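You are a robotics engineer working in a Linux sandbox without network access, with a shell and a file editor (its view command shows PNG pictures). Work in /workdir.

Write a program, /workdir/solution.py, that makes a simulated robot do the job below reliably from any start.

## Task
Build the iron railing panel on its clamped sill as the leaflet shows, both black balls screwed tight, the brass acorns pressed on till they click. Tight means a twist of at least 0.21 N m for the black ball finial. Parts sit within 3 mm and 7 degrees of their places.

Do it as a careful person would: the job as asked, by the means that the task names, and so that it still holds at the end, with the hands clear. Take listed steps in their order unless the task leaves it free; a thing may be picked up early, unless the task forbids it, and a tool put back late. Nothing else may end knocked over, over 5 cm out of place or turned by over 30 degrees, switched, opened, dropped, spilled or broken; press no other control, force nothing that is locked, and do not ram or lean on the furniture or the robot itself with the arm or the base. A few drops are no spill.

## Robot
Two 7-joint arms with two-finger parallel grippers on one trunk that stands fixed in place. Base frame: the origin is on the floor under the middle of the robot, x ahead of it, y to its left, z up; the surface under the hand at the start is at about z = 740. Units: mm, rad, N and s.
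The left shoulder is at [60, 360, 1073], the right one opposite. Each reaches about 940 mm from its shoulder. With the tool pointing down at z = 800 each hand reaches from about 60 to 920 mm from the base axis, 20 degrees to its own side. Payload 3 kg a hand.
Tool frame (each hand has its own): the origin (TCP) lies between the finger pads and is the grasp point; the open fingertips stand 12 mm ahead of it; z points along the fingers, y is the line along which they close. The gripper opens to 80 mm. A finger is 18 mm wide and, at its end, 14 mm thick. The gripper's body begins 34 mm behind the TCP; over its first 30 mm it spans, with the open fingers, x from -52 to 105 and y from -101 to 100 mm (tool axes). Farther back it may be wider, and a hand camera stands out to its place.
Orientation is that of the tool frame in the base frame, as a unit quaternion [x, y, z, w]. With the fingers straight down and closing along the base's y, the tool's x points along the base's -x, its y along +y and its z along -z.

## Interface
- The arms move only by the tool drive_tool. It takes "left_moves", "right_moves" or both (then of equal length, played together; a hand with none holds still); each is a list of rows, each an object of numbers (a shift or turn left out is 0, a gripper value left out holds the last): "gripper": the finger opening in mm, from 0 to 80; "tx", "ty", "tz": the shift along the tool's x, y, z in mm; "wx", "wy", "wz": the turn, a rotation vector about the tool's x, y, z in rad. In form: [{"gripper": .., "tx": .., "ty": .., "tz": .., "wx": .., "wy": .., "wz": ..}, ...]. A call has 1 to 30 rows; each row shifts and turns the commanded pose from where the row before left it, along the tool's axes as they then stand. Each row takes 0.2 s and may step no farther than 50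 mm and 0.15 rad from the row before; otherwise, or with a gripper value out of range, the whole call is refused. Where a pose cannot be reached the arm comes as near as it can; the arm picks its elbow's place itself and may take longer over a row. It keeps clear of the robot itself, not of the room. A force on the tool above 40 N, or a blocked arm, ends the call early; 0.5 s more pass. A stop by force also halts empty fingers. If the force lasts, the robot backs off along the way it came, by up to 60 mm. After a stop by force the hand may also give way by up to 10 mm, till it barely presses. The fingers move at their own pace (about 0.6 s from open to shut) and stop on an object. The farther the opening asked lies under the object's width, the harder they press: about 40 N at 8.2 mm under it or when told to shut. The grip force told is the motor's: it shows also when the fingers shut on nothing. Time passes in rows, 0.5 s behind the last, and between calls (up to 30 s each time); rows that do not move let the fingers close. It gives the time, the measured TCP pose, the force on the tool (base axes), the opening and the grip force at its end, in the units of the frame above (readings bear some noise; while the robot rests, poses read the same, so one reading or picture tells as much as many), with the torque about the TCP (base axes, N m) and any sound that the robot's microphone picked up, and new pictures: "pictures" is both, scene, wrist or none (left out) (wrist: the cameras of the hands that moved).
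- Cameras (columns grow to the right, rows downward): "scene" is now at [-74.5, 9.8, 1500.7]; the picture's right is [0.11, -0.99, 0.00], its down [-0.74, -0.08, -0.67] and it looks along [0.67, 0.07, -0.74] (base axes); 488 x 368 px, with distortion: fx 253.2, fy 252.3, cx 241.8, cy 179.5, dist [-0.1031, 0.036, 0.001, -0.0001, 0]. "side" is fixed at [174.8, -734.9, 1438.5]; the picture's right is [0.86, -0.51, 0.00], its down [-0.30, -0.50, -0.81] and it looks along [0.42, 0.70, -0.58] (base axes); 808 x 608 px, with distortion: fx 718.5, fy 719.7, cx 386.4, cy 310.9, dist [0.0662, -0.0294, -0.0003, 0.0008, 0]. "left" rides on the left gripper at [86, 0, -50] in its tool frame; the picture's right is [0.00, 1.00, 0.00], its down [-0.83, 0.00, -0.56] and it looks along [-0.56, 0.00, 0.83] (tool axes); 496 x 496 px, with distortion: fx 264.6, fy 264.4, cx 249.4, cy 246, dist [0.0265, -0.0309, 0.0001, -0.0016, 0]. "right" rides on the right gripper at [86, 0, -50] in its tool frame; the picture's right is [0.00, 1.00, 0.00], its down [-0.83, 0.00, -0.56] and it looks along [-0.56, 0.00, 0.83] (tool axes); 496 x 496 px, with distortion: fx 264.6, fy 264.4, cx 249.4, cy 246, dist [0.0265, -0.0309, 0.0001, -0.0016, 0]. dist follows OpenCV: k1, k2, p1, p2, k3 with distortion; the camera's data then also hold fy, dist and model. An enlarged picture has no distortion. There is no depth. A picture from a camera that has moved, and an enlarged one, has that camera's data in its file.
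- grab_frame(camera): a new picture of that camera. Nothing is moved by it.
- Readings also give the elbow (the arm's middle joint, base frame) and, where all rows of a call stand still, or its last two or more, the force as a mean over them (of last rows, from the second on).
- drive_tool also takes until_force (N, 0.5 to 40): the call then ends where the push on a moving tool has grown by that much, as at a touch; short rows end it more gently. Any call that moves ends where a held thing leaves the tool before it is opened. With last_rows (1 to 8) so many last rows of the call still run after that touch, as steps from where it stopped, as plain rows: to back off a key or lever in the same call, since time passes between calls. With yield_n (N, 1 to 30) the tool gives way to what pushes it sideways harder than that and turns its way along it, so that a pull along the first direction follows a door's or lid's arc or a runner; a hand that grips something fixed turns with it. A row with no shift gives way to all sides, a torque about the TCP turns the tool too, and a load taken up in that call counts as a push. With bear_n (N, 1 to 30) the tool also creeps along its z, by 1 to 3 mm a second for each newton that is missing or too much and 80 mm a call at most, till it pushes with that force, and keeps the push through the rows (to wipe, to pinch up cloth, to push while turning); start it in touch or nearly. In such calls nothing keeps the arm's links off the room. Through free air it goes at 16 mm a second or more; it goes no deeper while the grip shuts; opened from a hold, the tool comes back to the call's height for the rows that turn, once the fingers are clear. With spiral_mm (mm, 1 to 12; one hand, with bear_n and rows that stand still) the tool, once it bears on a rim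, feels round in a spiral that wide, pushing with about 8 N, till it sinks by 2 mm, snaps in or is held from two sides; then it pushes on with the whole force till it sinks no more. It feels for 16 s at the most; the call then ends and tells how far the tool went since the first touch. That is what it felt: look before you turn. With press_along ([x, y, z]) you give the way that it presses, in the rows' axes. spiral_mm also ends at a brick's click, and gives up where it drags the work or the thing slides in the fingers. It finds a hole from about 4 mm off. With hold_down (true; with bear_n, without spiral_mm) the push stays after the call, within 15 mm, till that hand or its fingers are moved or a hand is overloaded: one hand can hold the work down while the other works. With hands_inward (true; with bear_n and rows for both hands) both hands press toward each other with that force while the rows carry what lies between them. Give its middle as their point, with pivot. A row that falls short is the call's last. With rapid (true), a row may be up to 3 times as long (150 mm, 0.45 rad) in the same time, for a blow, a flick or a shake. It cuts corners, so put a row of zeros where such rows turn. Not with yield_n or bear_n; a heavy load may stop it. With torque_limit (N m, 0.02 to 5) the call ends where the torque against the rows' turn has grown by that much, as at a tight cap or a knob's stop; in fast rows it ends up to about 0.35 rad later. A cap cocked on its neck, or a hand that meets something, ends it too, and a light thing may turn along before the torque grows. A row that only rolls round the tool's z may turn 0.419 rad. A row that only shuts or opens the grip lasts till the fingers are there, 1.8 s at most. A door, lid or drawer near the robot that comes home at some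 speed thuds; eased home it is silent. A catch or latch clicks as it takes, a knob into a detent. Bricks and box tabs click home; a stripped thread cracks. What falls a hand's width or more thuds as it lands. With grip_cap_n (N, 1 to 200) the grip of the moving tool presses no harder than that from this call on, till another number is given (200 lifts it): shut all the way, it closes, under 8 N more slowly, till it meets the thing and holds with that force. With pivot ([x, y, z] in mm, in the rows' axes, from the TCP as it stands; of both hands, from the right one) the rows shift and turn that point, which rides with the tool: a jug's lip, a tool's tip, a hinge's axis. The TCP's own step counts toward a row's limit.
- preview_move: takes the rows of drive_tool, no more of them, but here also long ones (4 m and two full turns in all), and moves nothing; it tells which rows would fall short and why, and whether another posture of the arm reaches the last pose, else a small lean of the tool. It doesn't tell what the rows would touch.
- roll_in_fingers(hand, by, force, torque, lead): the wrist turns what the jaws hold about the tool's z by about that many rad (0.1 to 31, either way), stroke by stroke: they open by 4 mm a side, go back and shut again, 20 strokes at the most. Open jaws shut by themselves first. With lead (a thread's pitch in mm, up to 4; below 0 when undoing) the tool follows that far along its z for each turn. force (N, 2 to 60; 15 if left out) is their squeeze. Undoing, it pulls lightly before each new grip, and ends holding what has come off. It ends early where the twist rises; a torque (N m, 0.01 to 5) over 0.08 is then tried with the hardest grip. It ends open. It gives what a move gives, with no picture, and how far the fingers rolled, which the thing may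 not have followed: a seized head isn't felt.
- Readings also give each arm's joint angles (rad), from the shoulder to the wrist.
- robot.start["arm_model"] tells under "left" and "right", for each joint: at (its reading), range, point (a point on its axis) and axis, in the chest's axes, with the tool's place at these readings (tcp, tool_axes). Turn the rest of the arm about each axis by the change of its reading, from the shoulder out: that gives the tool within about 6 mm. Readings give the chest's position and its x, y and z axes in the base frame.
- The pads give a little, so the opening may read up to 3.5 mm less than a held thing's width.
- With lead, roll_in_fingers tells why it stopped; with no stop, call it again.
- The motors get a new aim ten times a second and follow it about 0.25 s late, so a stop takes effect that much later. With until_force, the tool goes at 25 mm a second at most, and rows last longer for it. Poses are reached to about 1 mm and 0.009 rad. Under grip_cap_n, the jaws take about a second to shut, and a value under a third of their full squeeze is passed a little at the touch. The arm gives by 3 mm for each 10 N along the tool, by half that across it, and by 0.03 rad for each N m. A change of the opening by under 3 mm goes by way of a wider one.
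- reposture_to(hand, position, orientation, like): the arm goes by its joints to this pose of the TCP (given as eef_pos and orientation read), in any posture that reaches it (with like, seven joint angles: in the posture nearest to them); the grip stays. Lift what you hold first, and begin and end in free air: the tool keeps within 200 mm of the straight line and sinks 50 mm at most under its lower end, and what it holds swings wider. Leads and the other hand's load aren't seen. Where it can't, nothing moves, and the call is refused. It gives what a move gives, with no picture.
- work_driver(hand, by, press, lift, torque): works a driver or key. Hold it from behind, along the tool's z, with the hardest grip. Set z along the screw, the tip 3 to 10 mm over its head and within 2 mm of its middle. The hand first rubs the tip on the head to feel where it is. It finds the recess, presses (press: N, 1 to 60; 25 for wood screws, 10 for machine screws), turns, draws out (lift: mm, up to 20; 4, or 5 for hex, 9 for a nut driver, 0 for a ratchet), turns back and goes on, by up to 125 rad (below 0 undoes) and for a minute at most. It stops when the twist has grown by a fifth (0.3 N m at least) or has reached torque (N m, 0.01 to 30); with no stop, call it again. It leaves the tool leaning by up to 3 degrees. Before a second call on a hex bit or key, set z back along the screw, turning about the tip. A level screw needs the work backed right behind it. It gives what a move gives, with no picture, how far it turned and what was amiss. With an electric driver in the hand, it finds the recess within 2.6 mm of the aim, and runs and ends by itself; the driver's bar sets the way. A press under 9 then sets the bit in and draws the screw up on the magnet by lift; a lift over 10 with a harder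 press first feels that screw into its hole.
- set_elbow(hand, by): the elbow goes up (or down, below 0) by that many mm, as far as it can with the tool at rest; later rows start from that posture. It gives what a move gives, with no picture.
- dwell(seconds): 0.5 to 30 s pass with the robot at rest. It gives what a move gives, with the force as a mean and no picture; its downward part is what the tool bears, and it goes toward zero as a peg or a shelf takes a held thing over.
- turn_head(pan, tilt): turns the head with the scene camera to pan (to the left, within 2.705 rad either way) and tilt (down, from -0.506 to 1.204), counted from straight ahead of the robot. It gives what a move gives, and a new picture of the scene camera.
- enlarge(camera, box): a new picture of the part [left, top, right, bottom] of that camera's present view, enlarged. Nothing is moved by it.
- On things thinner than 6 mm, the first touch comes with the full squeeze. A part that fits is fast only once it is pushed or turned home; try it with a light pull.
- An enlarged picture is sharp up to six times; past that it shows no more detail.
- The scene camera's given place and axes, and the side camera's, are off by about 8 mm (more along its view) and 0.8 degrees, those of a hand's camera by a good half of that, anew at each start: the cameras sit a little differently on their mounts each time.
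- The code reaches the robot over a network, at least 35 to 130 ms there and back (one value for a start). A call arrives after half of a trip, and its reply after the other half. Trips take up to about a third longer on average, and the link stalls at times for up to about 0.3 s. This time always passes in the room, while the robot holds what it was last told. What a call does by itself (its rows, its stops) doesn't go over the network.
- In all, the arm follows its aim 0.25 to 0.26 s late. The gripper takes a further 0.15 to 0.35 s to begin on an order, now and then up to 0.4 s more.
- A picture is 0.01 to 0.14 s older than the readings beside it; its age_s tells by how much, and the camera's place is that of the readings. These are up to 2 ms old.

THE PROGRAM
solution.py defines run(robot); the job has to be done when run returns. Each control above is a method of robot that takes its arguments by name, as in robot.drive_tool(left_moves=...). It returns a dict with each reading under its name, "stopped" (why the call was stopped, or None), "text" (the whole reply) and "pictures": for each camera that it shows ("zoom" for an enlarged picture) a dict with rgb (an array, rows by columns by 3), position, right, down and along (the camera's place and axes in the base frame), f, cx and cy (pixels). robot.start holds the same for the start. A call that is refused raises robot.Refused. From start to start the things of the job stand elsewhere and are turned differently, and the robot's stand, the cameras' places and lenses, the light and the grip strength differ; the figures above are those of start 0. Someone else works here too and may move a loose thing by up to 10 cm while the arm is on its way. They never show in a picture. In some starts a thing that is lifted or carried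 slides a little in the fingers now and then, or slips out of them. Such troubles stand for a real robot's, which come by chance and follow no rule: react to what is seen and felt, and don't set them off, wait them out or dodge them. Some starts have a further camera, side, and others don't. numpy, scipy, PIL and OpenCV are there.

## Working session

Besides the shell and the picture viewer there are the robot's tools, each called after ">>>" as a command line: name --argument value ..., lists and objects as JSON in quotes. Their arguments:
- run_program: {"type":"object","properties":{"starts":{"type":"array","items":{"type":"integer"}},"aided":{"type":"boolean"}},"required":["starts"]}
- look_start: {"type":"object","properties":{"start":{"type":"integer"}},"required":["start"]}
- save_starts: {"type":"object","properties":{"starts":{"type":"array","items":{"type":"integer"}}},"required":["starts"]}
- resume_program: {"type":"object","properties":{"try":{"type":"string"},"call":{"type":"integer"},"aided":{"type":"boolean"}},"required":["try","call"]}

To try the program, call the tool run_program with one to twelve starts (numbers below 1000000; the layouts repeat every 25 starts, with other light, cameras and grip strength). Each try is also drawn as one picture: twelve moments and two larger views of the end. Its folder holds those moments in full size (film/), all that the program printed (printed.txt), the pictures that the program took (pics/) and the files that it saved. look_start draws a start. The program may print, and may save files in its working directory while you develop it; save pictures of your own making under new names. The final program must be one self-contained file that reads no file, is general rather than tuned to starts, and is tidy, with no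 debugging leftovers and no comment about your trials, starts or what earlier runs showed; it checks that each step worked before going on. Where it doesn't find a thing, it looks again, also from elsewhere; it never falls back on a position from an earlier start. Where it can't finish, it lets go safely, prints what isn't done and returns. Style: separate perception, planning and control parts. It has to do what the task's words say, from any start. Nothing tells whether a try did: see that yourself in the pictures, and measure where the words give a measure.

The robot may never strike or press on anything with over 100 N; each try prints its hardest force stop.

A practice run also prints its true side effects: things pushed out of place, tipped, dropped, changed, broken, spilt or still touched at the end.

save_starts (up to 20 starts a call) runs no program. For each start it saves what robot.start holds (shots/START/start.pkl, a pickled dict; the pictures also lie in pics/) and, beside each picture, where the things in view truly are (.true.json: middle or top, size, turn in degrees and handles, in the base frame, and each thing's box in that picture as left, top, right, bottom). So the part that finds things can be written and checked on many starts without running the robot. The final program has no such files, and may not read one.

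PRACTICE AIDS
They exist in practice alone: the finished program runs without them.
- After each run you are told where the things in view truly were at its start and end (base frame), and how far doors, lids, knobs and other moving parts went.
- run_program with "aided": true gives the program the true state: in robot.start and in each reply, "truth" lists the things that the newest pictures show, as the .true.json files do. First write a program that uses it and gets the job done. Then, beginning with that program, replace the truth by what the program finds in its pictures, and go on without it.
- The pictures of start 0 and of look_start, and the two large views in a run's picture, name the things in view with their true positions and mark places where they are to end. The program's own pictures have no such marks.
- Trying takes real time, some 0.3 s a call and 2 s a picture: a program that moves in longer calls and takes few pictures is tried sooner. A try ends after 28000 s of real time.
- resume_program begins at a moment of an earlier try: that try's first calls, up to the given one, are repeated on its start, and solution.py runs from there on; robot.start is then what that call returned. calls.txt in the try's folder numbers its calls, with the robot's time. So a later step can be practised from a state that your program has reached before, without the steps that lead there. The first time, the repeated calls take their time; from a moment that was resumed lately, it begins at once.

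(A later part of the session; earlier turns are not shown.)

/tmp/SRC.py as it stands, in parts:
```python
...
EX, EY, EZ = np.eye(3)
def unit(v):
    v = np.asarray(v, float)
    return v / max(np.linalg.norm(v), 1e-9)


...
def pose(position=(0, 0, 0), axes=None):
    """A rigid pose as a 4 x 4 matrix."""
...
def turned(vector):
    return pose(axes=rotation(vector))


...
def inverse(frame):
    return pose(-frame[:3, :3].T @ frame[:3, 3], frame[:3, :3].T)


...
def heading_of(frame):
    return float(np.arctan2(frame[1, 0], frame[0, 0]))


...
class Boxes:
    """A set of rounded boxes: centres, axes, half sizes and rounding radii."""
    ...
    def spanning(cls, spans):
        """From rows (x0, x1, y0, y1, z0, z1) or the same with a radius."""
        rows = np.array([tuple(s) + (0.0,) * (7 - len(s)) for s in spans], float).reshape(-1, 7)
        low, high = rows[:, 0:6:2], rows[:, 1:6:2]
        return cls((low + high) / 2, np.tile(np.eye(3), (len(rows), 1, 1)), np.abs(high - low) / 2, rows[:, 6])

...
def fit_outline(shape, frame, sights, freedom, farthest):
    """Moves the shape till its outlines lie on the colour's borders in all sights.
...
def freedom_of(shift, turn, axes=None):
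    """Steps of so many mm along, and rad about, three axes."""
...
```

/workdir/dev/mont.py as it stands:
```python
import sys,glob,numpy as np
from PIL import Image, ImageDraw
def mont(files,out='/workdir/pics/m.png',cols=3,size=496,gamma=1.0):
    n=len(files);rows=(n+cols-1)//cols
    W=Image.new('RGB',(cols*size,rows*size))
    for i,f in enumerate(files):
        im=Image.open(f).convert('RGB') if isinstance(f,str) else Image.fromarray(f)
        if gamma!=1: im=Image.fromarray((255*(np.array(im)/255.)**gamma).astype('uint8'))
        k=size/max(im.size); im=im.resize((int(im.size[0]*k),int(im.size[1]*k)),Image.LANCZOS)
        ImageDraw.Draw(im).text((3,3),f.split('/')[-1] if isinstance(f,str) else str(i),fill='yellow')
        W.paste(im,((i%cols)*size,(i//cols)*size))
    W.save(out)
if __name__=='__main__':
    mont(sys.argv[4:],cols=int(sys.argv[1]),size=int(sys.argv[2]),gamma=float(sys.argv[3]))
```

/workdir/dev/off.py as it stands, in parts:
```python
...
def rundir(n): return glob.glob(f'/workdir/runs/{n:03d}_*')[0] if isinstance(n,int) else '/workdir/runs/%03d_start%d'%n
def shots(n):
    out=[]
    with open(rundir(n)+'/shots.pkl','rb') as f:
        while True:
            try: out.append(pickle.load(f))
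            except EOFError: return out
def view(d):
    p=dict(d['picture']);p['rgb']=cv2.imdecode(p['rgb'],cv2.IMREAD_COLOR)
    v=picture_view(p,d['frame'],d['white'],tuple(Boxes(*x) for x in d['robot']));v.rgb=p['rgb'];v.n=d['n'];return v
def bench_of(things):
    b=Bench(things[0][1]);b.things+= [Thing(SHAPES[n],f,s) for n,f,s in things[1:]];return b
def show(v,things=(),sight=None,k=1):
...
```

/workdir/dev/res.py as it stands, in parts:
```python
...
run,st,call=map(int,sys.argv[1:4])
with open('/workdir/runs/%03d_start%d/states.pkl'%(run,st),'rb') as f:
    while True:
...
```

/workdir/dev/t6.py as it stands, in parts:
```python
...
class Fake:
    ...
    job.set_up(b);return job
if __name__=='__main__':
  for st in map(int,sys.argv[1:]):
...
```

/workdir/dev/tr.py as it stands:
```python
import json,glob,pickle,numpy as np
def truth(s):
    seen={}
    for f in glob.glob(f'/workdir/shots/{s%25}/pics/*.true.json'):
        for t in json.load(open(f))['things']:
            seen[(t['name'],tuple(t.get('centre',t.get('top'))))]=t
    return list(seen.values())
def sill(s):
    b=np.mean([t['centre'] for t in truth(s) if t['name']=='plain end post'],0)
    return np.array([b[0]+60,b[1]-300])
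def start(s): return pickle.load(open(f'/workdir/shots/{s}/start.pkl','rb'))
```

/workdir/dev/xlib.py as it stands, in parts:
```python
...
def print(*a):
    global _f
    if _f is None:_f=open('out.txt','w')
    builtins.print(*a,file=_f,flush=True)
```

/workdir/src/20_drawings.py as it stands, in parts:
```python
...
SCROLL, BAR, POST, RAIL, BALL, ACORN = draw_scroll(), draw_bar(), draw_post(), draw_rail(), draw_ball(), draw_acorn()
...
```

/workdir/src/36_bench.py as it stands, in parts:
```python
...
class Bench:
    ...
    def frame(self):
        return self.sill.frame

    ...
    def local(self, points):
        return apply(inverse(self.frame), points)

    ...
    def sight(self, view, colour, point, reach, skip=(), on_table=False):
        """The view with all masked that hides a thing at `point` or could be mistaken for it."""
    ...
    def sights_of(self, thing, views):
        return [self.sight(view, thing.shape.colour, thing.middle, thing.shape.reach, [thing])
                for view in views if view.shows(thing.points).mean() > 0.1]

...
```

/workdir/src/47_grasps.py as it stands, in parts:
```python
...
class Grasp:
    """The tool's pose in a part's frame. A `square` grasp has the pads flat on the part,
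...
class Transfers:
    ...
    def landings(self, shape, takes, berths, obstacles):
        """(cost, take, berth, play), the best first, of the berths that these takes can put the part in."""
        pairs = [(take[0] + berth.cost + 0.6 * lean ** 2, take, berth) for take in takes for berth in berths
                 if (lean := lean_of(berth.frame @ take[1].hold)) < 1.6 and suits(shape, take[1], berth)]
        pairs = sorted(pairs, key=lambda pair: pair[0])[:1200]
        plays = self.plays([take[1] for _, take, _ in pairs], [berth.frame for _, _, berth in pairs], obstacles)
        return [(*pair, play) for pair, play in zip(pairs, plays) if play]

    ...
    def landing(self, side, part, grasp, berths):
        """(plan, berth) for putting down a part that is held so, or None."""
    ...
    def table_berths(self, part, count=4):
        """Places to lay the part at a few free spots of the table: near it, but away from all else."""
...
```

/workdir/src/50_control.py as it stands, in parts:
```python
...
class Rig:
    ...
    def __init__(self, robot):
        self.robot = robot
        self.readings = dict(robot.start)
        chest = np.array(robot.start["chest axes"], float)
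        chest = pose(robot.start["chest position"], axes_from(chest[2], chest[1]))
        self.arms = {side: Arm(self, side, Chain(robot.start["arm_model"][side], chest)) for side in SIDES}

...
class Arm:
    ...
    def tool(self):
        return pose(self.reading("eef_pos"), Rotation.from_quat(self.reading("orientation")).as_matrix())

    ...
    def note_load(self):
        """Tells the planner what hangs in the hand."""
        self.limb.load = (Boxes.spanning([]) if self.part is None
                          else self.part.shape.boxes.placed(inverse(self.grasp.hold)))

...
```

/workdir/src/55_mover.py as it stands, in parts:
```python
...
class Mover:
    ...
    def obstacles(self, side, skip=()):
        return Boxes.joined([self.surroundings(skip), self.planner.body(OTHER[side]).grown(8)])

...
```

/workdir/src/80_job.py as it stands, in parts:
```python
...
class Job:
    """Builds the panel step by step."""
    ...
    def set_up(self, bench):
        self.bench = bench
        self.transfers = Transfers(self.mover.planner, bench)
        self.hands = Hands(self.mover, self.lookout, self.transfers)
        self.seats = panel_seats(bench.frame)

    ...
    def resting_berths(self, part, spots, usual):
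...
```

>>> run_program --starts '[18,4,7]'

```text
start 18: the program ran to its end; ended at 851 s after 535 calls; force stops 0; side effects: rl rail is still touched; picture: runs/013_start18/film.png
truly, at the start (base frame, mm): twisted bar middle [605.0, 515.0, 835.0], turned -90.0 degrees; twisted bar middle [605.0, 455.0, 835.0], turned -90.0 degrees; twisted bar middle [605.0, 395.0, 835.0], turned -90.0 degrees; plain end post middle [505.0, 485.0, 834.0], turned -90.0 degrees; plain end post middle [505.0, 425.0, 834.0], turned -90.0 degrees; heart scroll middle [666.0, 1.0, 748.0], turned 16.0 degrees; heart scroll middle [732.0, -175.0, 748.0], turned -53.0 degrees; heart scroll middle [709.0, -362.0, 748.0], turned -53.0 degrees; heart scroll middle [485.0, -335.0, 748.0], turned 56.0 degrees; punched top rail middle [476.0, 162.0, 744.0], turned -85.0 degrees; black ball finial middle [634.0, 207.0, 759.0], turned 137.0 degrees; black ball finial middle [705.0, 434.0, 759.0], turned -152.0 degrees; brass acorn finial middle [387.0, -365.0, 761.0], turned 133.0 degrees; brass acorn finial middle [413.0, 93.0, 761.0], turned -171.0 degrees; brass acorn finial middle [475.0, -197.0, 761.0], turned -66.0 degrees
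truly, at the end (base frame, mm): twisted bar middle [565.0, 120.0, 836.0], turned -90.0 degrees; twisted bar middle [565.0, 195.0, 836.0], turned -90.0 degrees; twisted bar middle [565.0, 45.0, 836.0], turned -90.0 degrees; plain end post middle [565.0, 270.0, 835.0], turned -90.0 degrees; plain end post middle [565.0, -30.0, 835.0], turned -90.0 degrees; heart scroll middle [565.0, 7.0, 793.0], turned -89.0 degrees; heart scroll middle [565.0, 233.0, 793.0], turned 90.0 degrees; heart scroll middle [565.0, 83.0, 793.0], turned 90.0 degrees; heart scroll middle [565.0, 158.0, 793.0], turned 90.0 degrees; punched top rail middle [454.0, 449.0, 1070.0], turned 180.0 degrees; black ball finial middle [798.0, 471.0, 759.0], turned 157.0 degrees; black ball finial middle [705.0, 434.0, 759.0], turned -152.0 degrees; brass acorn finial middle [387.0, -365.0, 761.0], turned 133.0 degrees; brass acorn finial middle [413.0, 93.0, 761.0], turned -171.0 degrees; brass acorn finial middle [475.0, -197.0, 761.0], turned -66.0 degrees
Setback: the rail could not be made out in the fingers.
Setback: there is no place to lay the rail down.
Setback: there is no place to lay the rail down.
Setback: there is no place to lay the rail down.
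Setback: there is no place to lay the rail down.
Setback: there is no place to lay the rail down.
Setback: there is no place to lay the rail down.
Setback: there is no place to lay the rail down.
Setback: there is no place to lay the rail down.

start 4: the program ran to its end; ended at 1640 s after 1025 calls; force stops 0; side effects: none; picture: runs/013_start4/film.png
truly, at the start (base frame, mm): twisted bar middle [605.0, 315.0, 835.0], turned -90.0 degrees; twisted bar middle [605.0, 255.0, 835.0], turned -90.0 degrees; twisted bar middle [605.0, 195.0, 835.0], turned -90.0 degrees; plain end post middle [505.0, 285.0, 834.0], turned -90.0 degrees; plain end post middle [505.0, 225.0, 834.0], turned -90.0 degrees; heart scroll middle [528.0, -223.0, 767.0], turned 68.0 degrees; heart scroll middle [471.0, -354.0, 748.0], turned -129.0 degrees; heart scroll middle [371.0, -271.0, 748.0], turned -177.0 degrees; heart scroll middle [683.0, -308.0, 748.0], turned 9.0 degrees; punched top rail middle [406.0, 2.0, 755.0], turned -94.0 degrees; black ball finial middle [645.0, 51.0, 759.0], turned -9.0 degrees; black ball finial middle [404.0, 333.0, 759.0], turned 57.0 degrees; brass acorn finial middle [517.0, -28.0, 761.0], turned -33.0 degrees; brass acorn finial middle [432.0, -517.0, 761.0], turned -34.0 degrees; brass acorn finial middle [473.0, -448.0, 761.0], turned -5.0 degrees; leaflet middle [862.0, -161.0, 873.0], turned -91.0 degrees
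truly, at the end (base frame, mm): twisted bar middle [565.0, -5.0, 836.0], turned -90.0 degrees; twisted bar middle [565.0, -80.0, 836.0], turned -90.0 degrees; twisted bar middle [565.0, -155.0, 836.0], turned -90.0 degrees; plain end post middle [565.0, -230.0, 835.0], turned -90.0 degrees; plain end post middle [565.0, 70.0, 835.0], turned -90.0 degrees; heart scroll middle [565.0, 33.0, 793.0], turned -90.0 degrees; heart scroll middle [565.0, -192.0, 793.0], turned -89.0 degrees; heart scroll middle [565.0, -117.0, 793.0], turned -90.0 degrees; heart scroll middle [565.0, -42.0, 793.0], turned 90.0 degrees; punched top rail middle [566.0, -80.0, 908.0], turned -90.0 degrees; black ball finial middle [749.0, 144.0, 759.0], turned -21.0 degrees; black ball finial middle [404.0, 333.0, 759.0], turned 57.0 degrees; brass acorn finial middle [800.0, 294.0, 761.0], turned -25.0 degrees; brass acorn finial middle [432.0, -517.0, 761.0], turned -34.0 degrees; brass acorn finial middle [473.0, -448.0, 761.0], turned -5.0 degrees
Setback: there is no place to lay the scroll down.
Setback: the rail does not sit in its place.
Setback: the rail does not sit in its place.
Setback: the rail does not sit in its place.
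Setback: the rail does not sit in its place.
Setback: the rail does not sit in its place.
Setback: the rail does not sit in its place.
Setback: the rail does not sit in its place.
Setback: the rail does not sit in its place.
Setback: the rail does not sit in its place.

start 7: the program ran to its end; ended at 1355 s after 826 calls; force stops 0; side effects: rl rail is still touched; picture: runs/013_start7/film.png
truly, at the start (base frame, mm): twisted bar middle [605.0, 365.0, 835.0], turned -90.0 degrees; twisted bar middle [605.0, 305.0, 835.0], turned -90.0 degrees; twisted bar middle [605.0, 245.0, 835.0], turned -90.0 degrees; plain end post middle [505.0, 335.0, 834.0], turned -90.0 degrees; plain end post middle [505.0, 275.0, 834.0], turned -90.0 degrees; heart scroll middle [551.0, -528.0, 748.0], turned -55.0 degrees; heart scroll middle [389.0, -412.0, 748.0], turned 131.0 degrees; heart scroll middle [699.0, -193.0, 748.0], turned -151.0 degrees; heart scroll middle [506.0, -129.0, 750.0], turned 141.0 degrees; punched top rail middle [425.0, -30.0, 756.0], turned -90.0 degrees; black ball finial middle [660.0, 350.0, 759.0], turned -38.0 degrees; black ball finial middle [482.0, 134.0, 759.0], turned -38.0 degrees; brass acorn finial middle [615.0, -100.0, 761.0], turned 113.0 degrees; brass acorn finial middle [492.0, -27.0, 761.0], turned -125.0 degrees; brass acorn finial middle [731.0, -427.0, 761.0], turned -128.0 degrees
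truly, at the end (base frame, mm): twisted bar middle [565.0, 45.0, 836.0], turned -90.0 degrees; twisted bar middle [565.0, -30.0, 836.0], turned -90.0 degrees; twisted bar middle [565.0, -105.0, 836.0], turned -90.0 degrees; plain end post middle [565.0, 120.0, 835.0], turned -90.0 degrees; plain end post middle [565.0, -181.0, 835.0], turned -90.0 degrees; heart scroll middle [565.0, 7.0, 793.0], turned 90.0 degrees; heart scroll middle [565.0, -68.0, 793.0], turned -90.0 degrees; heart scroll middle [565.0, -143.0, 793.0], turned -90.0 degrees; heart scroll middle [565.0, 83.0, 793.0], turned 90.0 degrees; punched top rail middle [455.0, 301.0, 1059.0], turned 0.0 degrees; black ball finial middle [660.0, 350.0, 759.0], turned -38.0 degrees; black ball finial middle [482.0, 134.0, 759.0], turned -38.0 degrees; brass acorn finial middle [725.0, -81.0, 761.0], turned 162.0 degrees; brass acorn finial middle [449.0, -305.0, 761.0], turned -126.0 degrees; brass acorn finial middle [731.0, -427.0, 761.0], turned -128.0 degrees
Setback: the rail has slipped in the left hand.
Setback: the rail could not be made out in the fingers.
Setback: the rail could not be made out in the fingers.
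Setback: the rail could not be made out in the fingers.
Setback: the rail could not be made out in the fingers.
Setback: the rail could not be made out in the fingers.
Setback: the rail could not be made out in the fingers.
Setback: the rail has slipped in the right hand.
Setback: the rail has slipped in the left hand.
```

```bash
cd /workdir; for s in 18 4 7; do echo == $s; awk '/transfer post/{f=1} f' runs/013_start$s/out.txt | cut -c1-190 | head -62; done; grep -c "leant\|REFUSED" runs/013_*/trace.txt
```

```text
== 18
transfer post [-58.98 305.1   94.  ] -> seat [   0. -150.   28.] left width 16 cost 0.41 leans 0.00 0.00
still there post 87 0.80 1.00 0.3
grip post left short -0.2 gap 16.2 of 16.0 [-0.1 -0.1  0. ] lean 0.00
held post [88, 89] 0.67 0.98 slide [-0.27 -0.39 -0.04] turn [-2.87  5.22 -0.01]
insert post [   0. -150.   28.] short 1.0 [-0.5  1.1 -3.2] lean 0.00
seated? post [90, 91] 0.51 0.95 [-0.38 -0.11  0.74] lean 0.004
-- call 482 t 760.4 real 761 cpu 60
inspect post [92, 93] 1.00 0.92 [-59.12 365.07  94.  ] (0.9053594178074388, 0.0)
transfer post [-59.12 365.07  94.  ] -> seat [  0. 150.  28.] left width 16 cost 0.29 leans 0.00 0.00
still there post 94 1.00 1.00 0.3
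grip post left short 0.6 gap 15.9 of 16.0 [-0.3  0.7  0.4] lean 0.00
held post [95, 96] 0.56 1.00 slide [-0.56 -0.28  0.52] turn [-1.63  7.55  0.01]
insert post [  0. 150.  28.] short 0.5 [-0.8  0.1  3.5] lean 0.01
seated? post [97, 98] 0.44 1.00 [-0.52 -0.46  2.11] lean 0.004
-- call 517 t 815.0 real 822 cpu 62
-- call 517 t 815.0 real 822 cpu 62
transfer rail [ 10.32 499.96   4.  ] -> seat [  0.   0. 167.] left width 25 cost 0.82 leans 0.00 0.00
still there rail 99 0.27 0.94 0.3
grip rail left short -0.1 gap 24.8 of 25.0 [-0.4  0.2  0.7] lean 0.00
held rail [100, 101] 0.09 0.94 slide [ 0.79 -0.21  0.72] turn [20.32 -0.51 -3.3 ]
TROUBLE the rail could not be made out in the fingers 533
-- call 533 t 836.9 real 853 cpu 66
TROUBLE there is no place to lay the rail down 533
-- call 533 t 836.9 real 854 cpu 67
TROUBLE there is no place to lay the rail down 533
-- call 533 t 836.9 real 854 cpu 68
TROUBLE there is no place to lay the rail down 533
-- call 533 t 836.9 real 855 cpu 69
TROUBLE there is no place to lay the rail down 533
-- call 533 t 836.9 real 856 cpu 70
TROUBLE there is no place to lay the rail down 533
-- call 533 t 836.9 real 857 cpu 71
TROUBLE there is no place to lay the rail down 533
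-- call 533 t 836.9 real 858 cpu 72
TROUBLE there is no place to lay the rail down 533
-- call 533 t 836.9 real 859 cpu 72
TROUBLE there is no place to lay the rail down 533
-- call 533 t 836.9 real 860 cpu 73
time 872.7647912502289 73.474667054
== 4
transfer post [-60.11 305.48  94.  ] -> seat [   0. -150.   28.] left width 16 cost 1.19 leans 0.00 0.00
still there post 87 0.79 1.00 0.3
grip post left short -0.1 gap 15.8 of 16.0 [0.6 0.1 0.4] lean 0.00
held post [88, 89] 0.60 0.99 slide [ 0.36 -0.08  0.1 ] turn [1.33 0.97 0.  ]
insert post [  0. 150.  28.] short 1.2 [-0.2  0.3 -2.4] lean 0.00
seated? post [90, 91] 0.45 0.99 [-0.83 -0.36  1.77] lean 0.002
-- call 484 t 805.5 real 791 cpu 85
inspect post [92, 93] 0.98 0.92 [-60.19 365.06  94.  ] (0.1625668027961753, 0.0)
transfer post [-60.19 365.06  94.  ] -> seat [   0. -150.   28.] left width 16 cost 1.00 leans 0.00 0.00
still there post 94 1.00 1.00 0.4
grip post left short -0.1 gap 15.9 of 16.0 [ 0.2 -0.4  0.3] lean 0.00
held post [95, 96] 0.67 1.00 slide [ 0.62  0.34 -0.43] turn [ 1.57 -5.06  0.  ]
insert post [   0. -150.   28.] short 1.4 [-0.5 -1.3  2.9] lean 0.01
seated? post [97, 98] 0.52 0.96 [-1.12  0.06  1.14] lean 0.017
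-- call 522 t 864.9 real 859 cpu 87
-- call 522 t 864.9 real 859 cpu 87
inspect rail [99, 100, 101] 0.89 0.93 [-158.73   81.55   15.14] (0.5067655705465532, 0.10056887886015448)
transfer rail [-158.73   81.55   15.14] -> seat [  0.   0. 167.] right width 25 cost 0.46 leans 0.07 0.00
still there rail 102 0.17 0.94 0.5
grip rail right short -0.3 gap 25.1 of 25.0 [-0.3 -0.8  0. ] lean 0.07
held rail [103, 104] 0.31 0.97 slide [0.29 0.5  1.71] turn [-27.68   6.39   2.12]
rail before [-0.5 -0.4 -4.7] [ 0.    0.   -0.01]
rail short 0.8 [-0.1  0.5 -3. ] [-0.17  0.05 -0.03] [-0.22  1.    0.76]
seated? rail [105, 106] 0.25 0.99 [-0.14  1.07  1.2 ] lean 0.060
seated? rail [105, 106, 107] 0.32 0.97 [0.11 1.18 0.18] lean 0.048
seated? rail [105, 106, 107, 108] 0.35 0.96 [0.2  1.15 0.35] lean 0.055
TROUBLE the rail does not sit in its place 579
-- call 579 t 954.3 real 956 cpu 92
inspect rail [109, 110, 111] 0.57 0.99 [  0.38   1.06 167.17] (1.1414777806337486, 0.04502830545453302)
transfer rail [  0.38   1.06 167.17] -> seat [  0.   0. 167.] right width 25 cost 0.44 leans 0.04 0.00
still there rail 112 0.14 0.99 4.3
grip rail right short -0.8 gap 25.4 of 25.0 [-0.3  0.1  0.3] lean 0.07
held rail [113, 114] 0.28 0.99 slide [1.   0.5  0.13] turn [-54.93   1.72   1.5 ]
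rail before [ 0.   0.1 -4.9] [-0.01 -0.01  0.01]
rail short 0.5 [-1.1 -0.3 -2.8] [-0.09  0.05  0.01] [0.84 0.56 0.51]
seated? rail [115, 116] 0.25 0.99 [1.09 0.58 1.15] lean 0.060
seated? rail [115, 116, 117] 0.32 0.97 [1.34 0.59 0.05] lean 0.043
seated? rail [115, 116, 117, 118] 0.35 0.97 [1.33 1.02 0.05] lean 0.041
TROUBLE the rail does not sit in its place 631
-- call 631 t 1035.5 real 1033 cpu 96
inspect rail [119, 120, 121] 0.60 0.98 [  1.5    0.75 167.29] (1.7039357192081386, 0.0466238176351404)
transfer rail [  1.5    0.75 167.29] -> seat [  0.   0. 167.] right width 25 cost 0.44 leans 0.05 0.00
still there rail 122 0.14 1.00 3.3
grip rail right short -0.7 gap 25.3 of 25.0 [0.8 0.2 0.7] lean 0.08
held rail [123, 124] 0.28 0.99 slide [0.7  0.51 0.13] turn [-55.98   3.3    1.24]
rail before [ 0.7 -0.3 -4.2] [-0.01  0.03  0.04]
rail short 0.5 [ 0.1 -0.1 -4.4] [-0.03 -0.02  0.03] [ 0.73 -0.54  0.54]
seated? rail [125, 126] 0.24 0.98 [ 0.53 -0.75  1.48] lean 0.074
seated? rail [125, 126, 127] 0.31 0.96 [ 0.78 -0.26  0.32] lean 0.041
seated? rail [125, 126, 127, 128] 0.35 0.96 [ 0.82 -0.09  0.39] lean 0.042
TROUBLE the rail does not sit in its place 683
-- call 683 t 1117.9 real 1111 cpu 100
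inspect rail [129, 130, 131] 0.60 0.98 [  1.09  -0.01 167.3 ] (1.1312292357430154, 0.04702846691707306)
transfer rail [  1.09  -0.01 167.3 ] -> seat [  0.   0. 167.] right width 25 cost 0.44 leans 0.05 0.00
still there rail 132 0.14 0.97 3.0
grip rail right short -0.6 gap 25.1 of 25.0 [ 0.  -0.3  0.1] lean 0.07
held rail [133, 134] 0.30 0.98 slide [-0.06  0.49 -0.44] turn [-62.78  -0.05   0.93]
held rail [135, 136] 0.28 0.97 slide [ 0.24 -0.03  0.16] turn [-14.03   2.33   0.37]
rail before [-0.7  0.5 -4.9] [ 0.   -0.04  0.  ]
rail short 1.1 [ 0.3  0.  -4.6] [-0.05  0.   -0.01] [-0.94  0.6   1.09]
seated? rail [137, 138] 0.25 0.99 [-0.23  0.49  1.08] lean 0.064
seated? rail [137, 138, 139] 0.32 0.97 [-0.08  0.63  0.32] lean 0.033
== 7
transfer post [-59.71 305.17  94.  ] -> seat [   0. -150.   28.] left width 16 cost 0.89 leans 0.00 0.00
still there post 91 0.77 1.00 0.4
grip post left short 0.1 gap 15.8 of 16.0 [0.2 0.2 0. ] lean 0.00
held post [92, 93] 0.69 0.99 slide [0.52 0.28 1.31] turn [ 1.37 -1.91 -0.  ]
insert post [   0. -150.   28.] short -0.3 [-0.7 -0.6  1.7] lean 0.00
seated? post [94, 95] 0.51 0.93 [-0.85 -0.37 -0.78] lean 0.007
-- call 493 t 805.6 real 808 cpu 85
inspect post [96, 97] 0.95 0.88 [-59.63 365.14  94.  ] (0.16246717312501646, 0.0)
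transfer post [-59.63 365.14  94.  ] -> seat [  0. 150.  28.] left width 16 cost 0.21 leans 0.00 0.00
still there post 98 1.00 0.96 0.1
grip post left short -0.6 gap 15.8 of 16.0 [-0.1  0.5 -0.6] lean 0.00
held post [99, 100] 0.59 0.99 slide [-0.53  0.15 -0.13] turn [1.93 1.14 0.  ]
insert post [  0. 150.  28.] short 1.4 [-0.3 -0.3 -1.6] lean 0.00
seated? post [101, 102] 0.48 1.00 [-2.5   0.14  1.35] lean 0.022
seated? post [101, 102, 103] 0.53 1.00 [-0.21  0.18  1.32] lean 0.004
-- call 535 t 873.2 real 879 cpu 88
-- call 535 t 873.2 real 879 cpu 88
inspect rail [104, 105, 106] 1.00 0.80 [-140.56   -0.05   16.19] (0.7059397566470678, 0.35387687492724557)
transfer rail [-140.56   -0.05   16.19] -> seat [  0.   0. 167.] left width 25 cost 1.59 leans 0.35 0.00
still there rail 107 0.19 0.90 1.4
grip rail left short 0.1 gap 26.1 of 25.0 [1.  0.6 0. ] lean 0.36
TROUBLE the rail has slipped in the left hand 562
-- call 562 t 920.7 real 923 cpu 91
  found? rail [-130.1     0.75   14.37] 0.61 0.74
-- call 572 t 934.6 real 937 cpu 94
inspect rail [110, 111, 112] 0.85 0.88 [-130.07   -0.45   14.43] (1.1804781348769178, 0.14155435170590316)
transfer rail [-130.07   -0.45   14.43] -> seat [  0.   0. 167.] right width 25 cost 0.47 leans 0.08 0.00
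still there rail 113 0.46 0.97 0.1
grip rail right short -0.3 gap 25.5 of 25.0 [-0.4 -0.9  0.4] lean 0.07
held rail [114, 115] 0.08 0.99 slide [ 0.2  -0.06  0.81] turn [-11.11  -5.62   2.2 ]
TROUBLE the rail could not be made out in the fingers 601
-- call 601 t 982.8 real 993 cpu 100
set down rail [-140.  -25.   16.] short -0.6
-- call 606 t 995.7 real 1009 cpu 101
inspect rail [116, 117, 118] 0.88 0.86 [-139.59  -25.02   16.  ] (0.41503233161024783, 0.0004972146715850363)
transfer rail [-139.59  -25.02   16.  ] -> seat [  0.   0. 167.] right width 25 cost 0.32 leans 0.00 0.00
still there rail 119 0.22 0.92 0.6
grip rail right short -0.3 gap 25.1 of 25.0 [0.4 0.  0.4] lean 0.00
held rail [120, 121] 0.08 0.99 slide [-0.24 -0.12  1.65] turn [-22.02  -8.8    3.92]
TROUBLE the rail could not be made out in the fingers 634
-- call 634 t 1033.7 real 1058 cpu 107
set down rail [-140.  -25.   16.] short 0.3
-- call 639 t 1047.2 real 1080 cpu 108
inspect rail [122, 123, 124] 0.89 0.84 [-139.87  -23.66   16.  ] (1.3431823054682723, 0.00012840078343560616)
transfer rail [-139.87  -23.66   16.  ] -> seat [  0.   0. 167.] right width 25 cost 0.32 leans 0.00 0.00
still there rail 125 0.22 0.95 0.7
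grip rail right short -0.5 gap 25.0 of 25.0 [-0.9  0.9  0.8] lean 0.00
held rail [126, 127] 0.09 1.00 slide [ 0.67 -0.05  1.77] turn [-19.69  -4.11   2.75]
TROUBLE the rail could not be made out in the fingers 667
-- call 667 t 1088.7 real 1135 cpu 116
set down rail [-140.  -25.   16.] short 0.2
-- call 672 t 1103.0 real 1156 cpu 117
inspect rail [128, 129, 130] 0.88 0.83 [-139.14  -25.11   16.  ] (0.8641737257646122, 0.0009039742267458059)
transfer rail [-139.14  -25.11   16.  ] -> seat [  0.   0. 167.] right width 25 cost 0.32 leans 0.00 0.00
still there rail 131 0.21 0.94 0.3
grip rail right short 0.0 gap 25.3 of 25.0 [ 0.   0.9 -1. ] lean 0.00
held rail [132, 133] 0.09 0.99 slide [-0.3  -0.12  1.47] turn [-21.05  -6.68   3.24]
TROUBLE the rail could not be made out in the fingers 700
-- call 700 t 1143.5 real 1210 cpu 124
set down rail [-140.  -25.   16.] short 0.1
-- call 705 t 1158.8 real 1230 cpu 125
inspect rail [134, 135, 136] 0.87 0.83 [-139.89  -25.26   16.  ] (0.2806378854606829, 0.0007957150005349791)
runs/013_start18/trace.txt:0
runs/013_start4/trace.txt:0
runs/013_start7/trace.txt:0
```

```bash
cd /workdir/dev; cat > t21.py <<'E'
from off import *
ims=[]
def add(key,ns,nxt):
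    S=shots(key)
    for n in ns:
        v=view(S[n]);b=bench_of(S[n]['things']);r=[t for t in b.things if t.shape is RAIL][0]
        if nxt is not None: r.frame=[f for nm,f,s in S[nxt]['things'] if nm=='rail'][0]
        sg=b.sight(v,'iron',r.middle,r.shape.reach,[r])
        ims.append(show(v,[r],sg,k=1.3))
add((13,18),(100,101),None);add((13,4),(103,104),None);add((13,4),(105,106),None);add((13,7),(104,105,106),107)
mont(ims,cols=3,size=620)
E
python3 t21.py
```

```text
(no output)
```

View /workdir/pics/m.png

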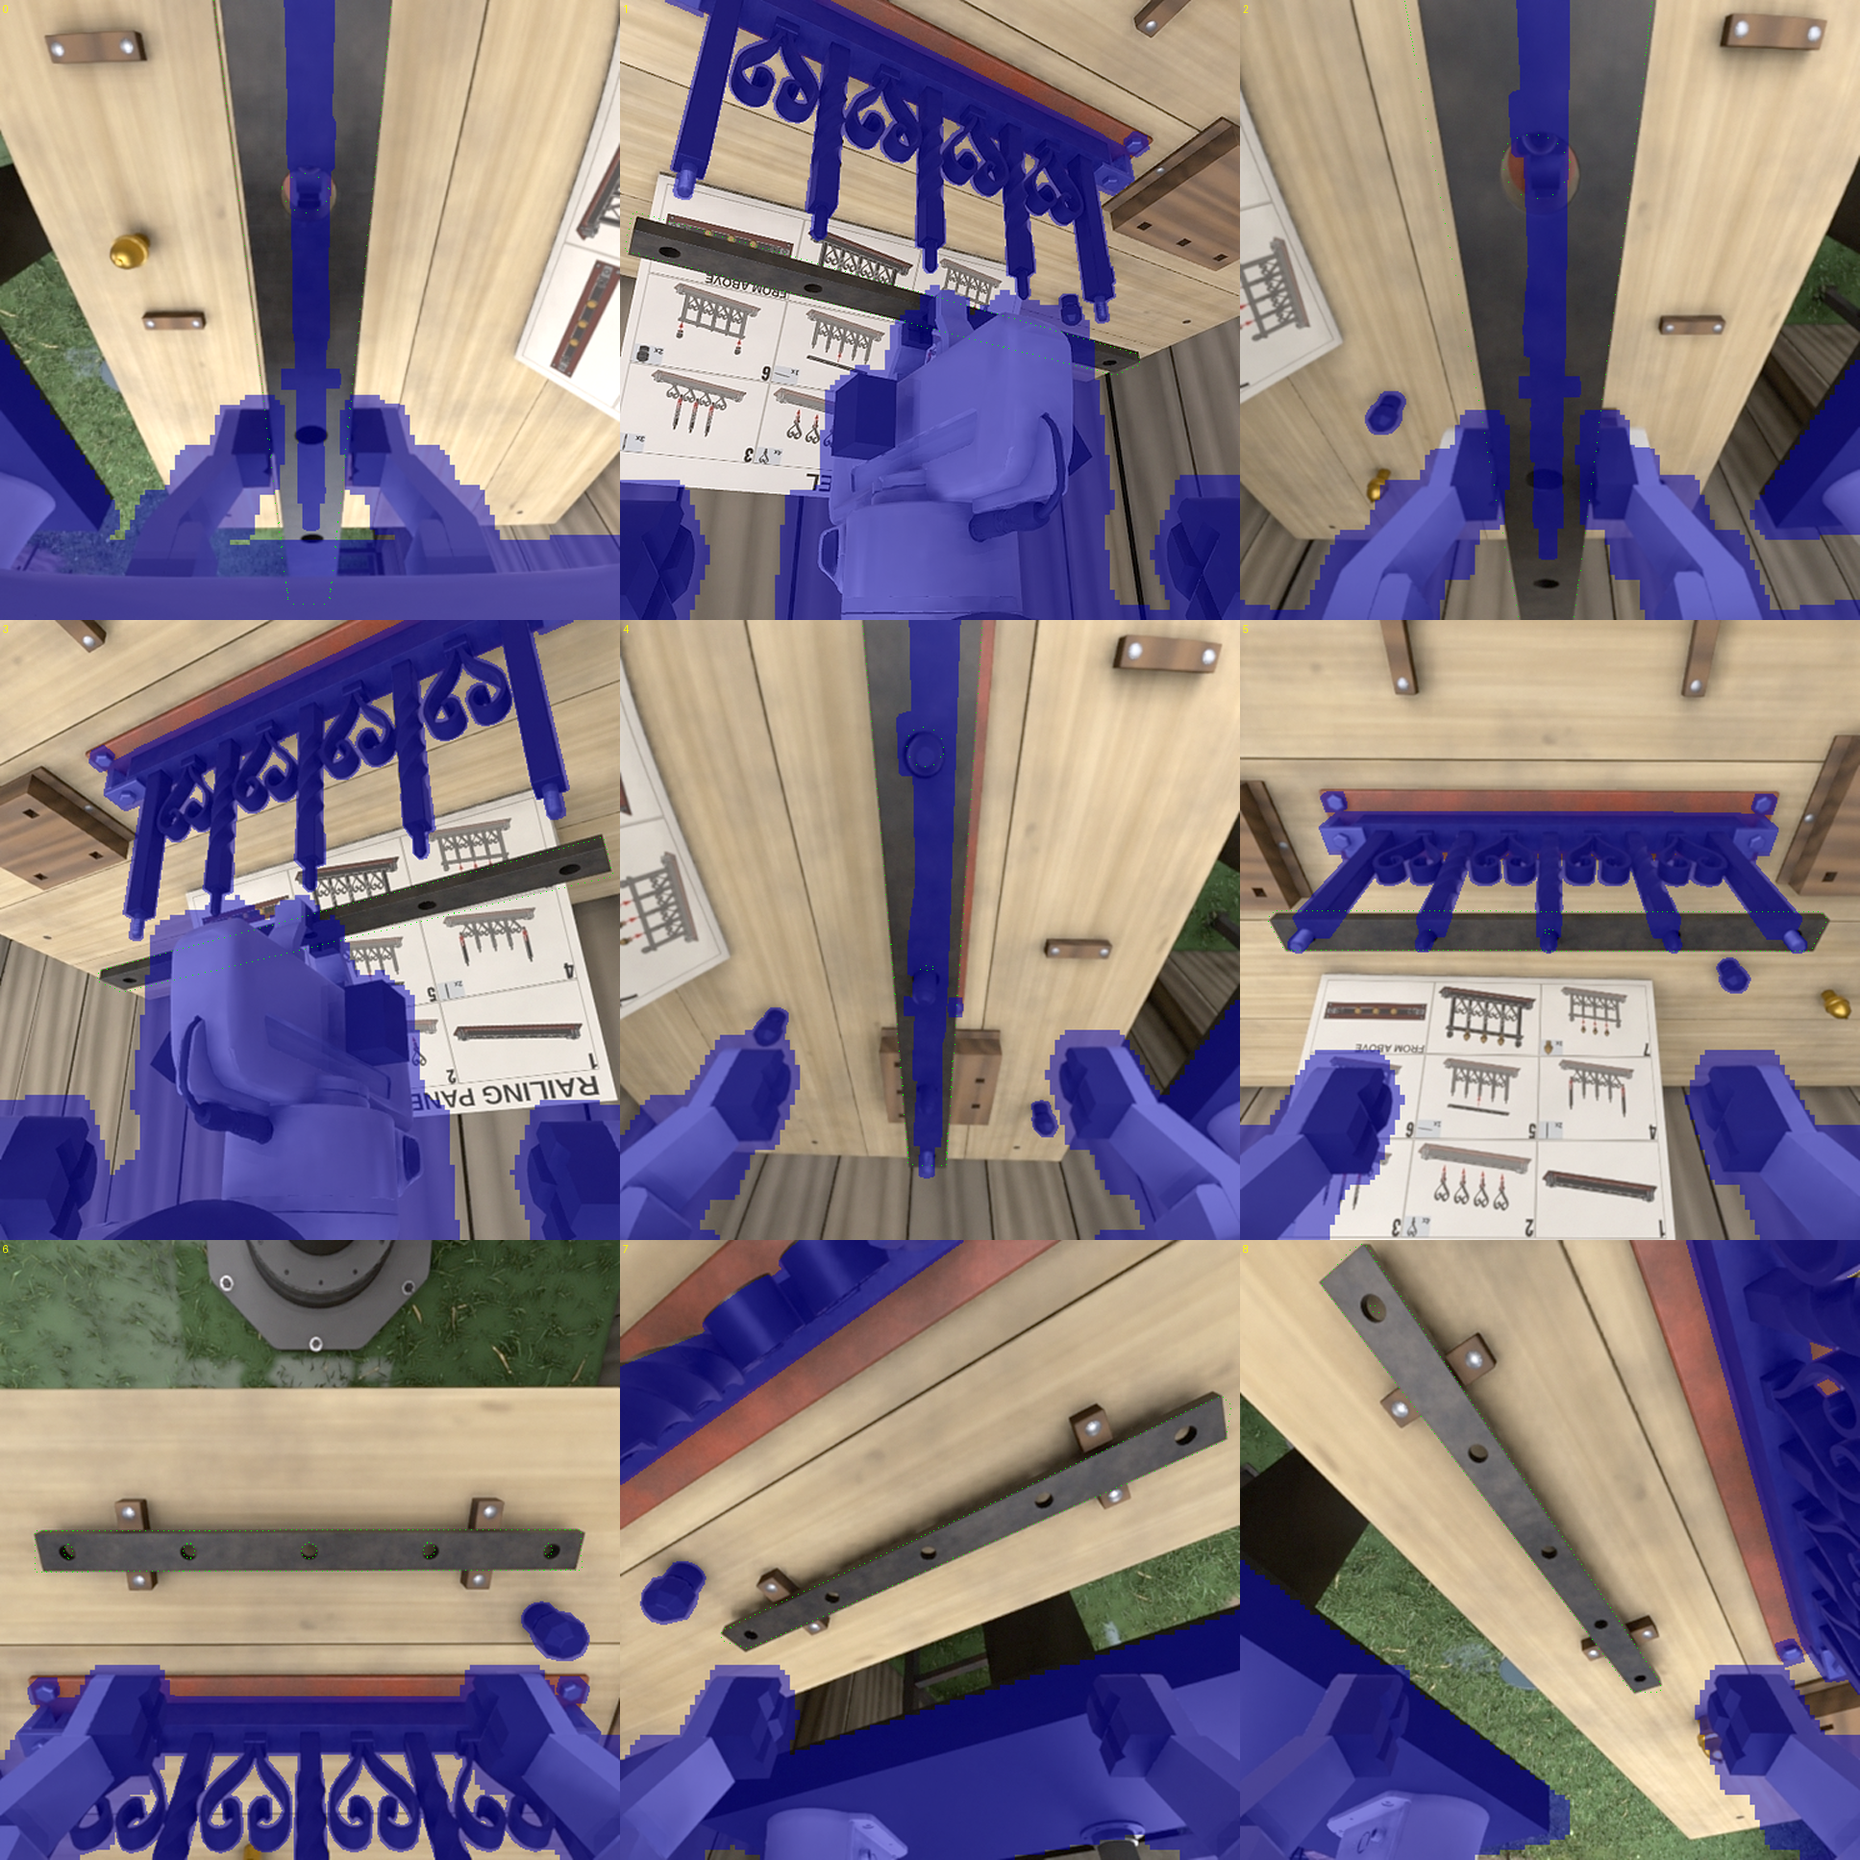

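```bash
cd /workdir/dev; cat > t22.py <<'E'
from off import *
for st in range(25):
    T=tr.truth(st);r=[t for t in T if 'rail' in t['name']]
    print(st,r and (r[0]['tilt'],r[0]['foot_top_z']),end=' | ')
print()
import re
for run,st in ((13,7),(13,4),(13,18),(10,11),(10,12),(10,18),(9,3)):
    S=shots((run,st))
    for l in open(rundir((run,st))+'/out.txt'):
        m=re.match(r'inspect rail (\[.*?\])',l)
        if not m: continue
        ns=eval(m.group(1));V=[view(S[n]) for n in ns];b=bench_of(S[ns[-1]]['things']);r=[t for t in b.things if t.shape is RAIL][0]
        sg=b.sights_of(r,V);out=[]
        ax=r.frame[:3,1];x=unit(np.cross(ax,EZ));flat=pose(r.frame[:3,3],np.column_stack([x,ax,np.cross(x,ax)]))
        for roll in (0,-.6,-.3,-.15,.15,.3,.6):
            f=fit_outline(RAIL,flat@turned(EY*roll),sg,freedom_of(4,(.05,0,.05),flat[:3,:3]),4.)
            out.append('%.2f'%f.match)
            if roll==0: z=b.local(f.frame[:3,3])
        print(st,ns,z,out)
        if ns[0]>118 or (st==4 and ns[0]>105): break
E
python3 t22.py
```

```text
0 (2, [740.0, 761.0]) | 1 (0, [752.0, 760.0]) | 2 (0, [752.0, 760.0]) | 3 (3, [740.0, 764.0]) | 4 (4, [740.0, 769.0]) | 5 (31, [740.0, 760.0]) | 6 (0, [752.0, 760.0]) | 7 (0, [752.0, 760.0]) | 8 (0, [752.0, 760.0]) | 9 (0, [752.0, 760.0]) | 10 (25, [740.0, 767.0]) | 11 (0, [740.0, 748.0]) | 12 (0, [752.0, 760.0]) | 13 (0, [752.0, 760.0]) | 14 (3, [740.0, 765.0]) | 15 (0, [752.0, 760.0]) | 16 (0, [752.0, 760.0]) | 17 (0, [752.0, 760.0]) | 18 (0, [740.0, 748.0]) | 19 (0, [740.0, 748.0]) | 20 (0, [752.0, 760.0]) | 21 (0, [752.0, 760.0]) | 22 (0, [752.0, 760.0]) | 23 (0, [740.0, 748.0]) | 24 (0, [752.0, 760.0]) | 
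7 [104, 105, 106] [-139.85   -0.     14.24] ['0.76', '0.54', '0.80', '0.73', '0.74', '0.70', '0.56']
7 [110, 111, 112] [-129.96   -0.57   14.36] ['0.87', '0.72', '0.84', '0.87', '0.88', '0.85', '0.58']
7 [116, 117, 118] [-139.58  -24.99   14.55] ['0.86', '0.64', '0.73', '0.80', '0.84', '0.76', '0.52']
7 [122, 123, 124] [-139.88  -23.67   14.33] ['0.84', '0.63', '0.78', '0.81', '0.81', '0.74', '0.56']
4 [99, 100, 101] [-158.72   81.52   13.17] ['0.93', '0.63', '0.76', '0.84', '0.86', '0.75', '0.57']
4 [109, 110, 111] [  0.45   1.07 167.14] ['0.99', '0.51', '0.72', '0.88', '0.94', '0.82', '0.71']
18 [17, 18, 19] [-89.18  42.49   3.32] ['0.98', '0.57', '0.75', '0.94', '0.87', '0.79', '0.69']
18 [21, 22, 23] [ 10.32 499.96   3.56] ['0.97', '0.64', '0.84', '0.92', '0.90', '0.76', '0.60']
11 [17, 18, 19] [-97.16   6.57   3.42] ['0.97', '0.63', '0.75', '0.96', '0.89', '0.84', '0.75']
11 [21, 22, 23] [ 10.71 500.87   2.96] ['0.90', '0.59', '0.64', '0.85', '0.83', '0.77', '0.77']
18 [17, 18, 19] [-89.2   42.55   3.46] ['0.98', '0.59', '0.76', '0.95', '0.90', '0.80', '0.76']
18 [21, 22, 23] [ 10.48 499.45   3.54] ['0.97', '0.63', '0.79', '0.91', '0.91', '0.82', '0.63']
3 [17, 18, 19] [-102.12  -13.19   11.84] ['0.89', '0.68', '0.79', '0.85', '0.86', '0.74', '0.52']
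```

```bash
cd /workdir; grep -n -B8 -A14 "no place to lay the scroll" runs/013_start4/out.txt | cut -c1-200; cat > dev/t23.py <<'E'
from off import *
from t6 import Fake
def state_job(run,st,call):
    with open(rundir((run,st))+'/states.pkl','rb') as f:
        while True:
            d=pickle.load(f)
            if d['call']==call: break
    S=[s for s in shots((run,st)) if s['call']<=call][-1]
    r=Fake();r.start=tr.start(st%25);r.start['arm_model']=d['arm_model'];job=Job(r)
    b=job.mover.bench=bench_of(d['things']);job.mover.unseen=Boxes.spanning([]);job.set_up(b)
    for s,k in zip(job.seats,d['seats']): s.part=None if k is None else b.things[k]
    for side,a in job.arms.items():
        a.limb.joints=S['joints'][side];a.limb.tool=S['tools'][side]
        aim,k,g,gap=d['arms'][side]
        if k: a.part=b.things[k];a.grasp=Grasp(g[0],g[1],square=g[2]);a.note_load();a.part.frame=a.limb.tool@inverse(g[0])
    return job
if __name__=='__main__':
    job=state_job(13,18,533);b=job.bench;arm=job.arms['left'];p=arm.part
    for t in b.things: print(t.shape.name,t.state,b.local(t.middle).round(),end='; ')
    for spots in job.transfers.table_berths(p,10):
        bs=job.resting_berths(p,spots,True)
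        L=job.transfers.landings(p.shape,[(0.,arm.grasp)],bs,b.obstacles([p]))
        print(b.local(spots[0].frame[:3,3]),heading_of(spots[0].frame),spots[0].cost,len(L),job.transfers.landing('left',p,arm.grasp,bs) is not None)
E
cd dev; python3 t23.py
```

```text
20-  found? scroll [-193.66 -190.7     7.3 ] 0.89 0.93
21-  found? scroll [ -93.72 -273.48    7.94] 0.44 0.93
22-  found? scroll [ 118.21 -227.77    7.64] 0.39 0.92
23--- call 59 t 77.3 real 92 cpu 20
24-inspect scroll [17, 18] 0.85 0.81 [ -37.1  -141.99   26.92] (0.4955030594310516, 0.006344123600619002)
25-transfer scroll [ -37.1  -141.99   26.92] -> table [ 185.5  -400.      7.75] right width 52 cost 3.51 leans 0.46 0.00
26-still there scroll 19 0.87 0.83 1.0
27-grip scroll right short -0.8 gap 51.7 of 52.0 [-1.  -0.1  0.1] lean 0.47
28:TROUBLE there is no place to lay the scroll down 76
29--- call 76 t 119.6 real 123 cpu 23
30-set down scroll [ 221.19 -380.63   35.19] short 0.1
31--- call 82 t 134.0 real 140 cpu 23
32-inspect ball [20, 21] 1.00 0.86 [ 80.34 130.68  19.  ] (0.4043016196667546, 0.044391438472815604)
33-transfer ball [ 80.34 130.68  19.  ] -> table [185. 225.   0.] left width 28 cost 1.65 leans 0.00 0.00
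34-still there ball 22 1.00 0.86 0.3
35-grip ball left short -0.0 gap 28.4 of 28.0 [-1.4  0.1 -0.9] lean 0.00
36-set down ball [185. 225.   0.] short 0.1
37-inspect ball [23, 24] 1.00 0.89 [184.78 224.64  19.  ] (0.42302928655844274, 0.03193719164866978)
38--- call 110 t 178.8 real 179 cpu 28
39-inspect acorn [25, 26, 27] 1.00 0.76 [-48.21  52.21  21.3 ] (0.4321694609982901, 0.04262377496320887)
40-transfer acorn [-48.21  52.21  21.3 ] -> table [235. 375.   0.] left width 28.5 cost 2.36 leans 0.00 0.00
41-still there acorn 28 1.00 0.91 0.5
42-grip acorn left short 0.6 gap 27.9 of 28.5 [ 0.3 -0.8  0. ] lean 0.00
sill fixed [ 0.  0. 20.]; leaflet fixed [283.  47. 132.]; rack fixed [ -9. 335.  14.]; block fixed [  19. -335.   14.]; batten fixed [-139. -111.    6.]; batten fixed [-141.  112.    6.]; bar fitted [  0. -75.  95.]; bar fitted [ 0. 75. 95.]; bar fitted [ 0.  0. 95.]; post fitted [   0. -150.   94.]; post fitted [  0. 150.  94.]; rail held [  0.  -0. 215.]; ball loose [140. 314.  19.]; ball loose [234. 350.  19.]; acorn loose [ -91. -317.   21.]; acorn loose [-179. -485.   21.]; acorn loose [-152.  -27.   21.]; scroll fitted [ 0. 38. 52.]; scroll fitted [   0. -113.   52.]; scroll fitted [  0. -38.  52.]; scroll fitted [  0. 112.  52.]; [ 160. -175.    0.] 0.003821082350501997 1.6097317166929228 0 False
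[160. -75.   0.] 0.003821082350501997 1.772514622322972 0 False
[ 160. -275.    0.] 0.003821082350501997 1.8112787361191542 2 False
[  85. -500.    0.] 1.5746174091453984 1.8162644839029936 2 False
[ 185. -500.    0.] 1.5746174091453984 1.8968583460473973 2 False
[ 10. 500.   0.] 1.5746174091453984 1.913637462197829 2 True
[110. 500.   0.] 1.5746174091453984 1.9490133138228898 2 True
[210. 500.   0.] 1.5746174091453984 2.040096724031891 2 True
[160.  25.   0.] 0.003821082350501997 2.0481040956265093 0 False
[-165.  350.    0.] 0.003821082350501997 2.178960980149608 2 True
```

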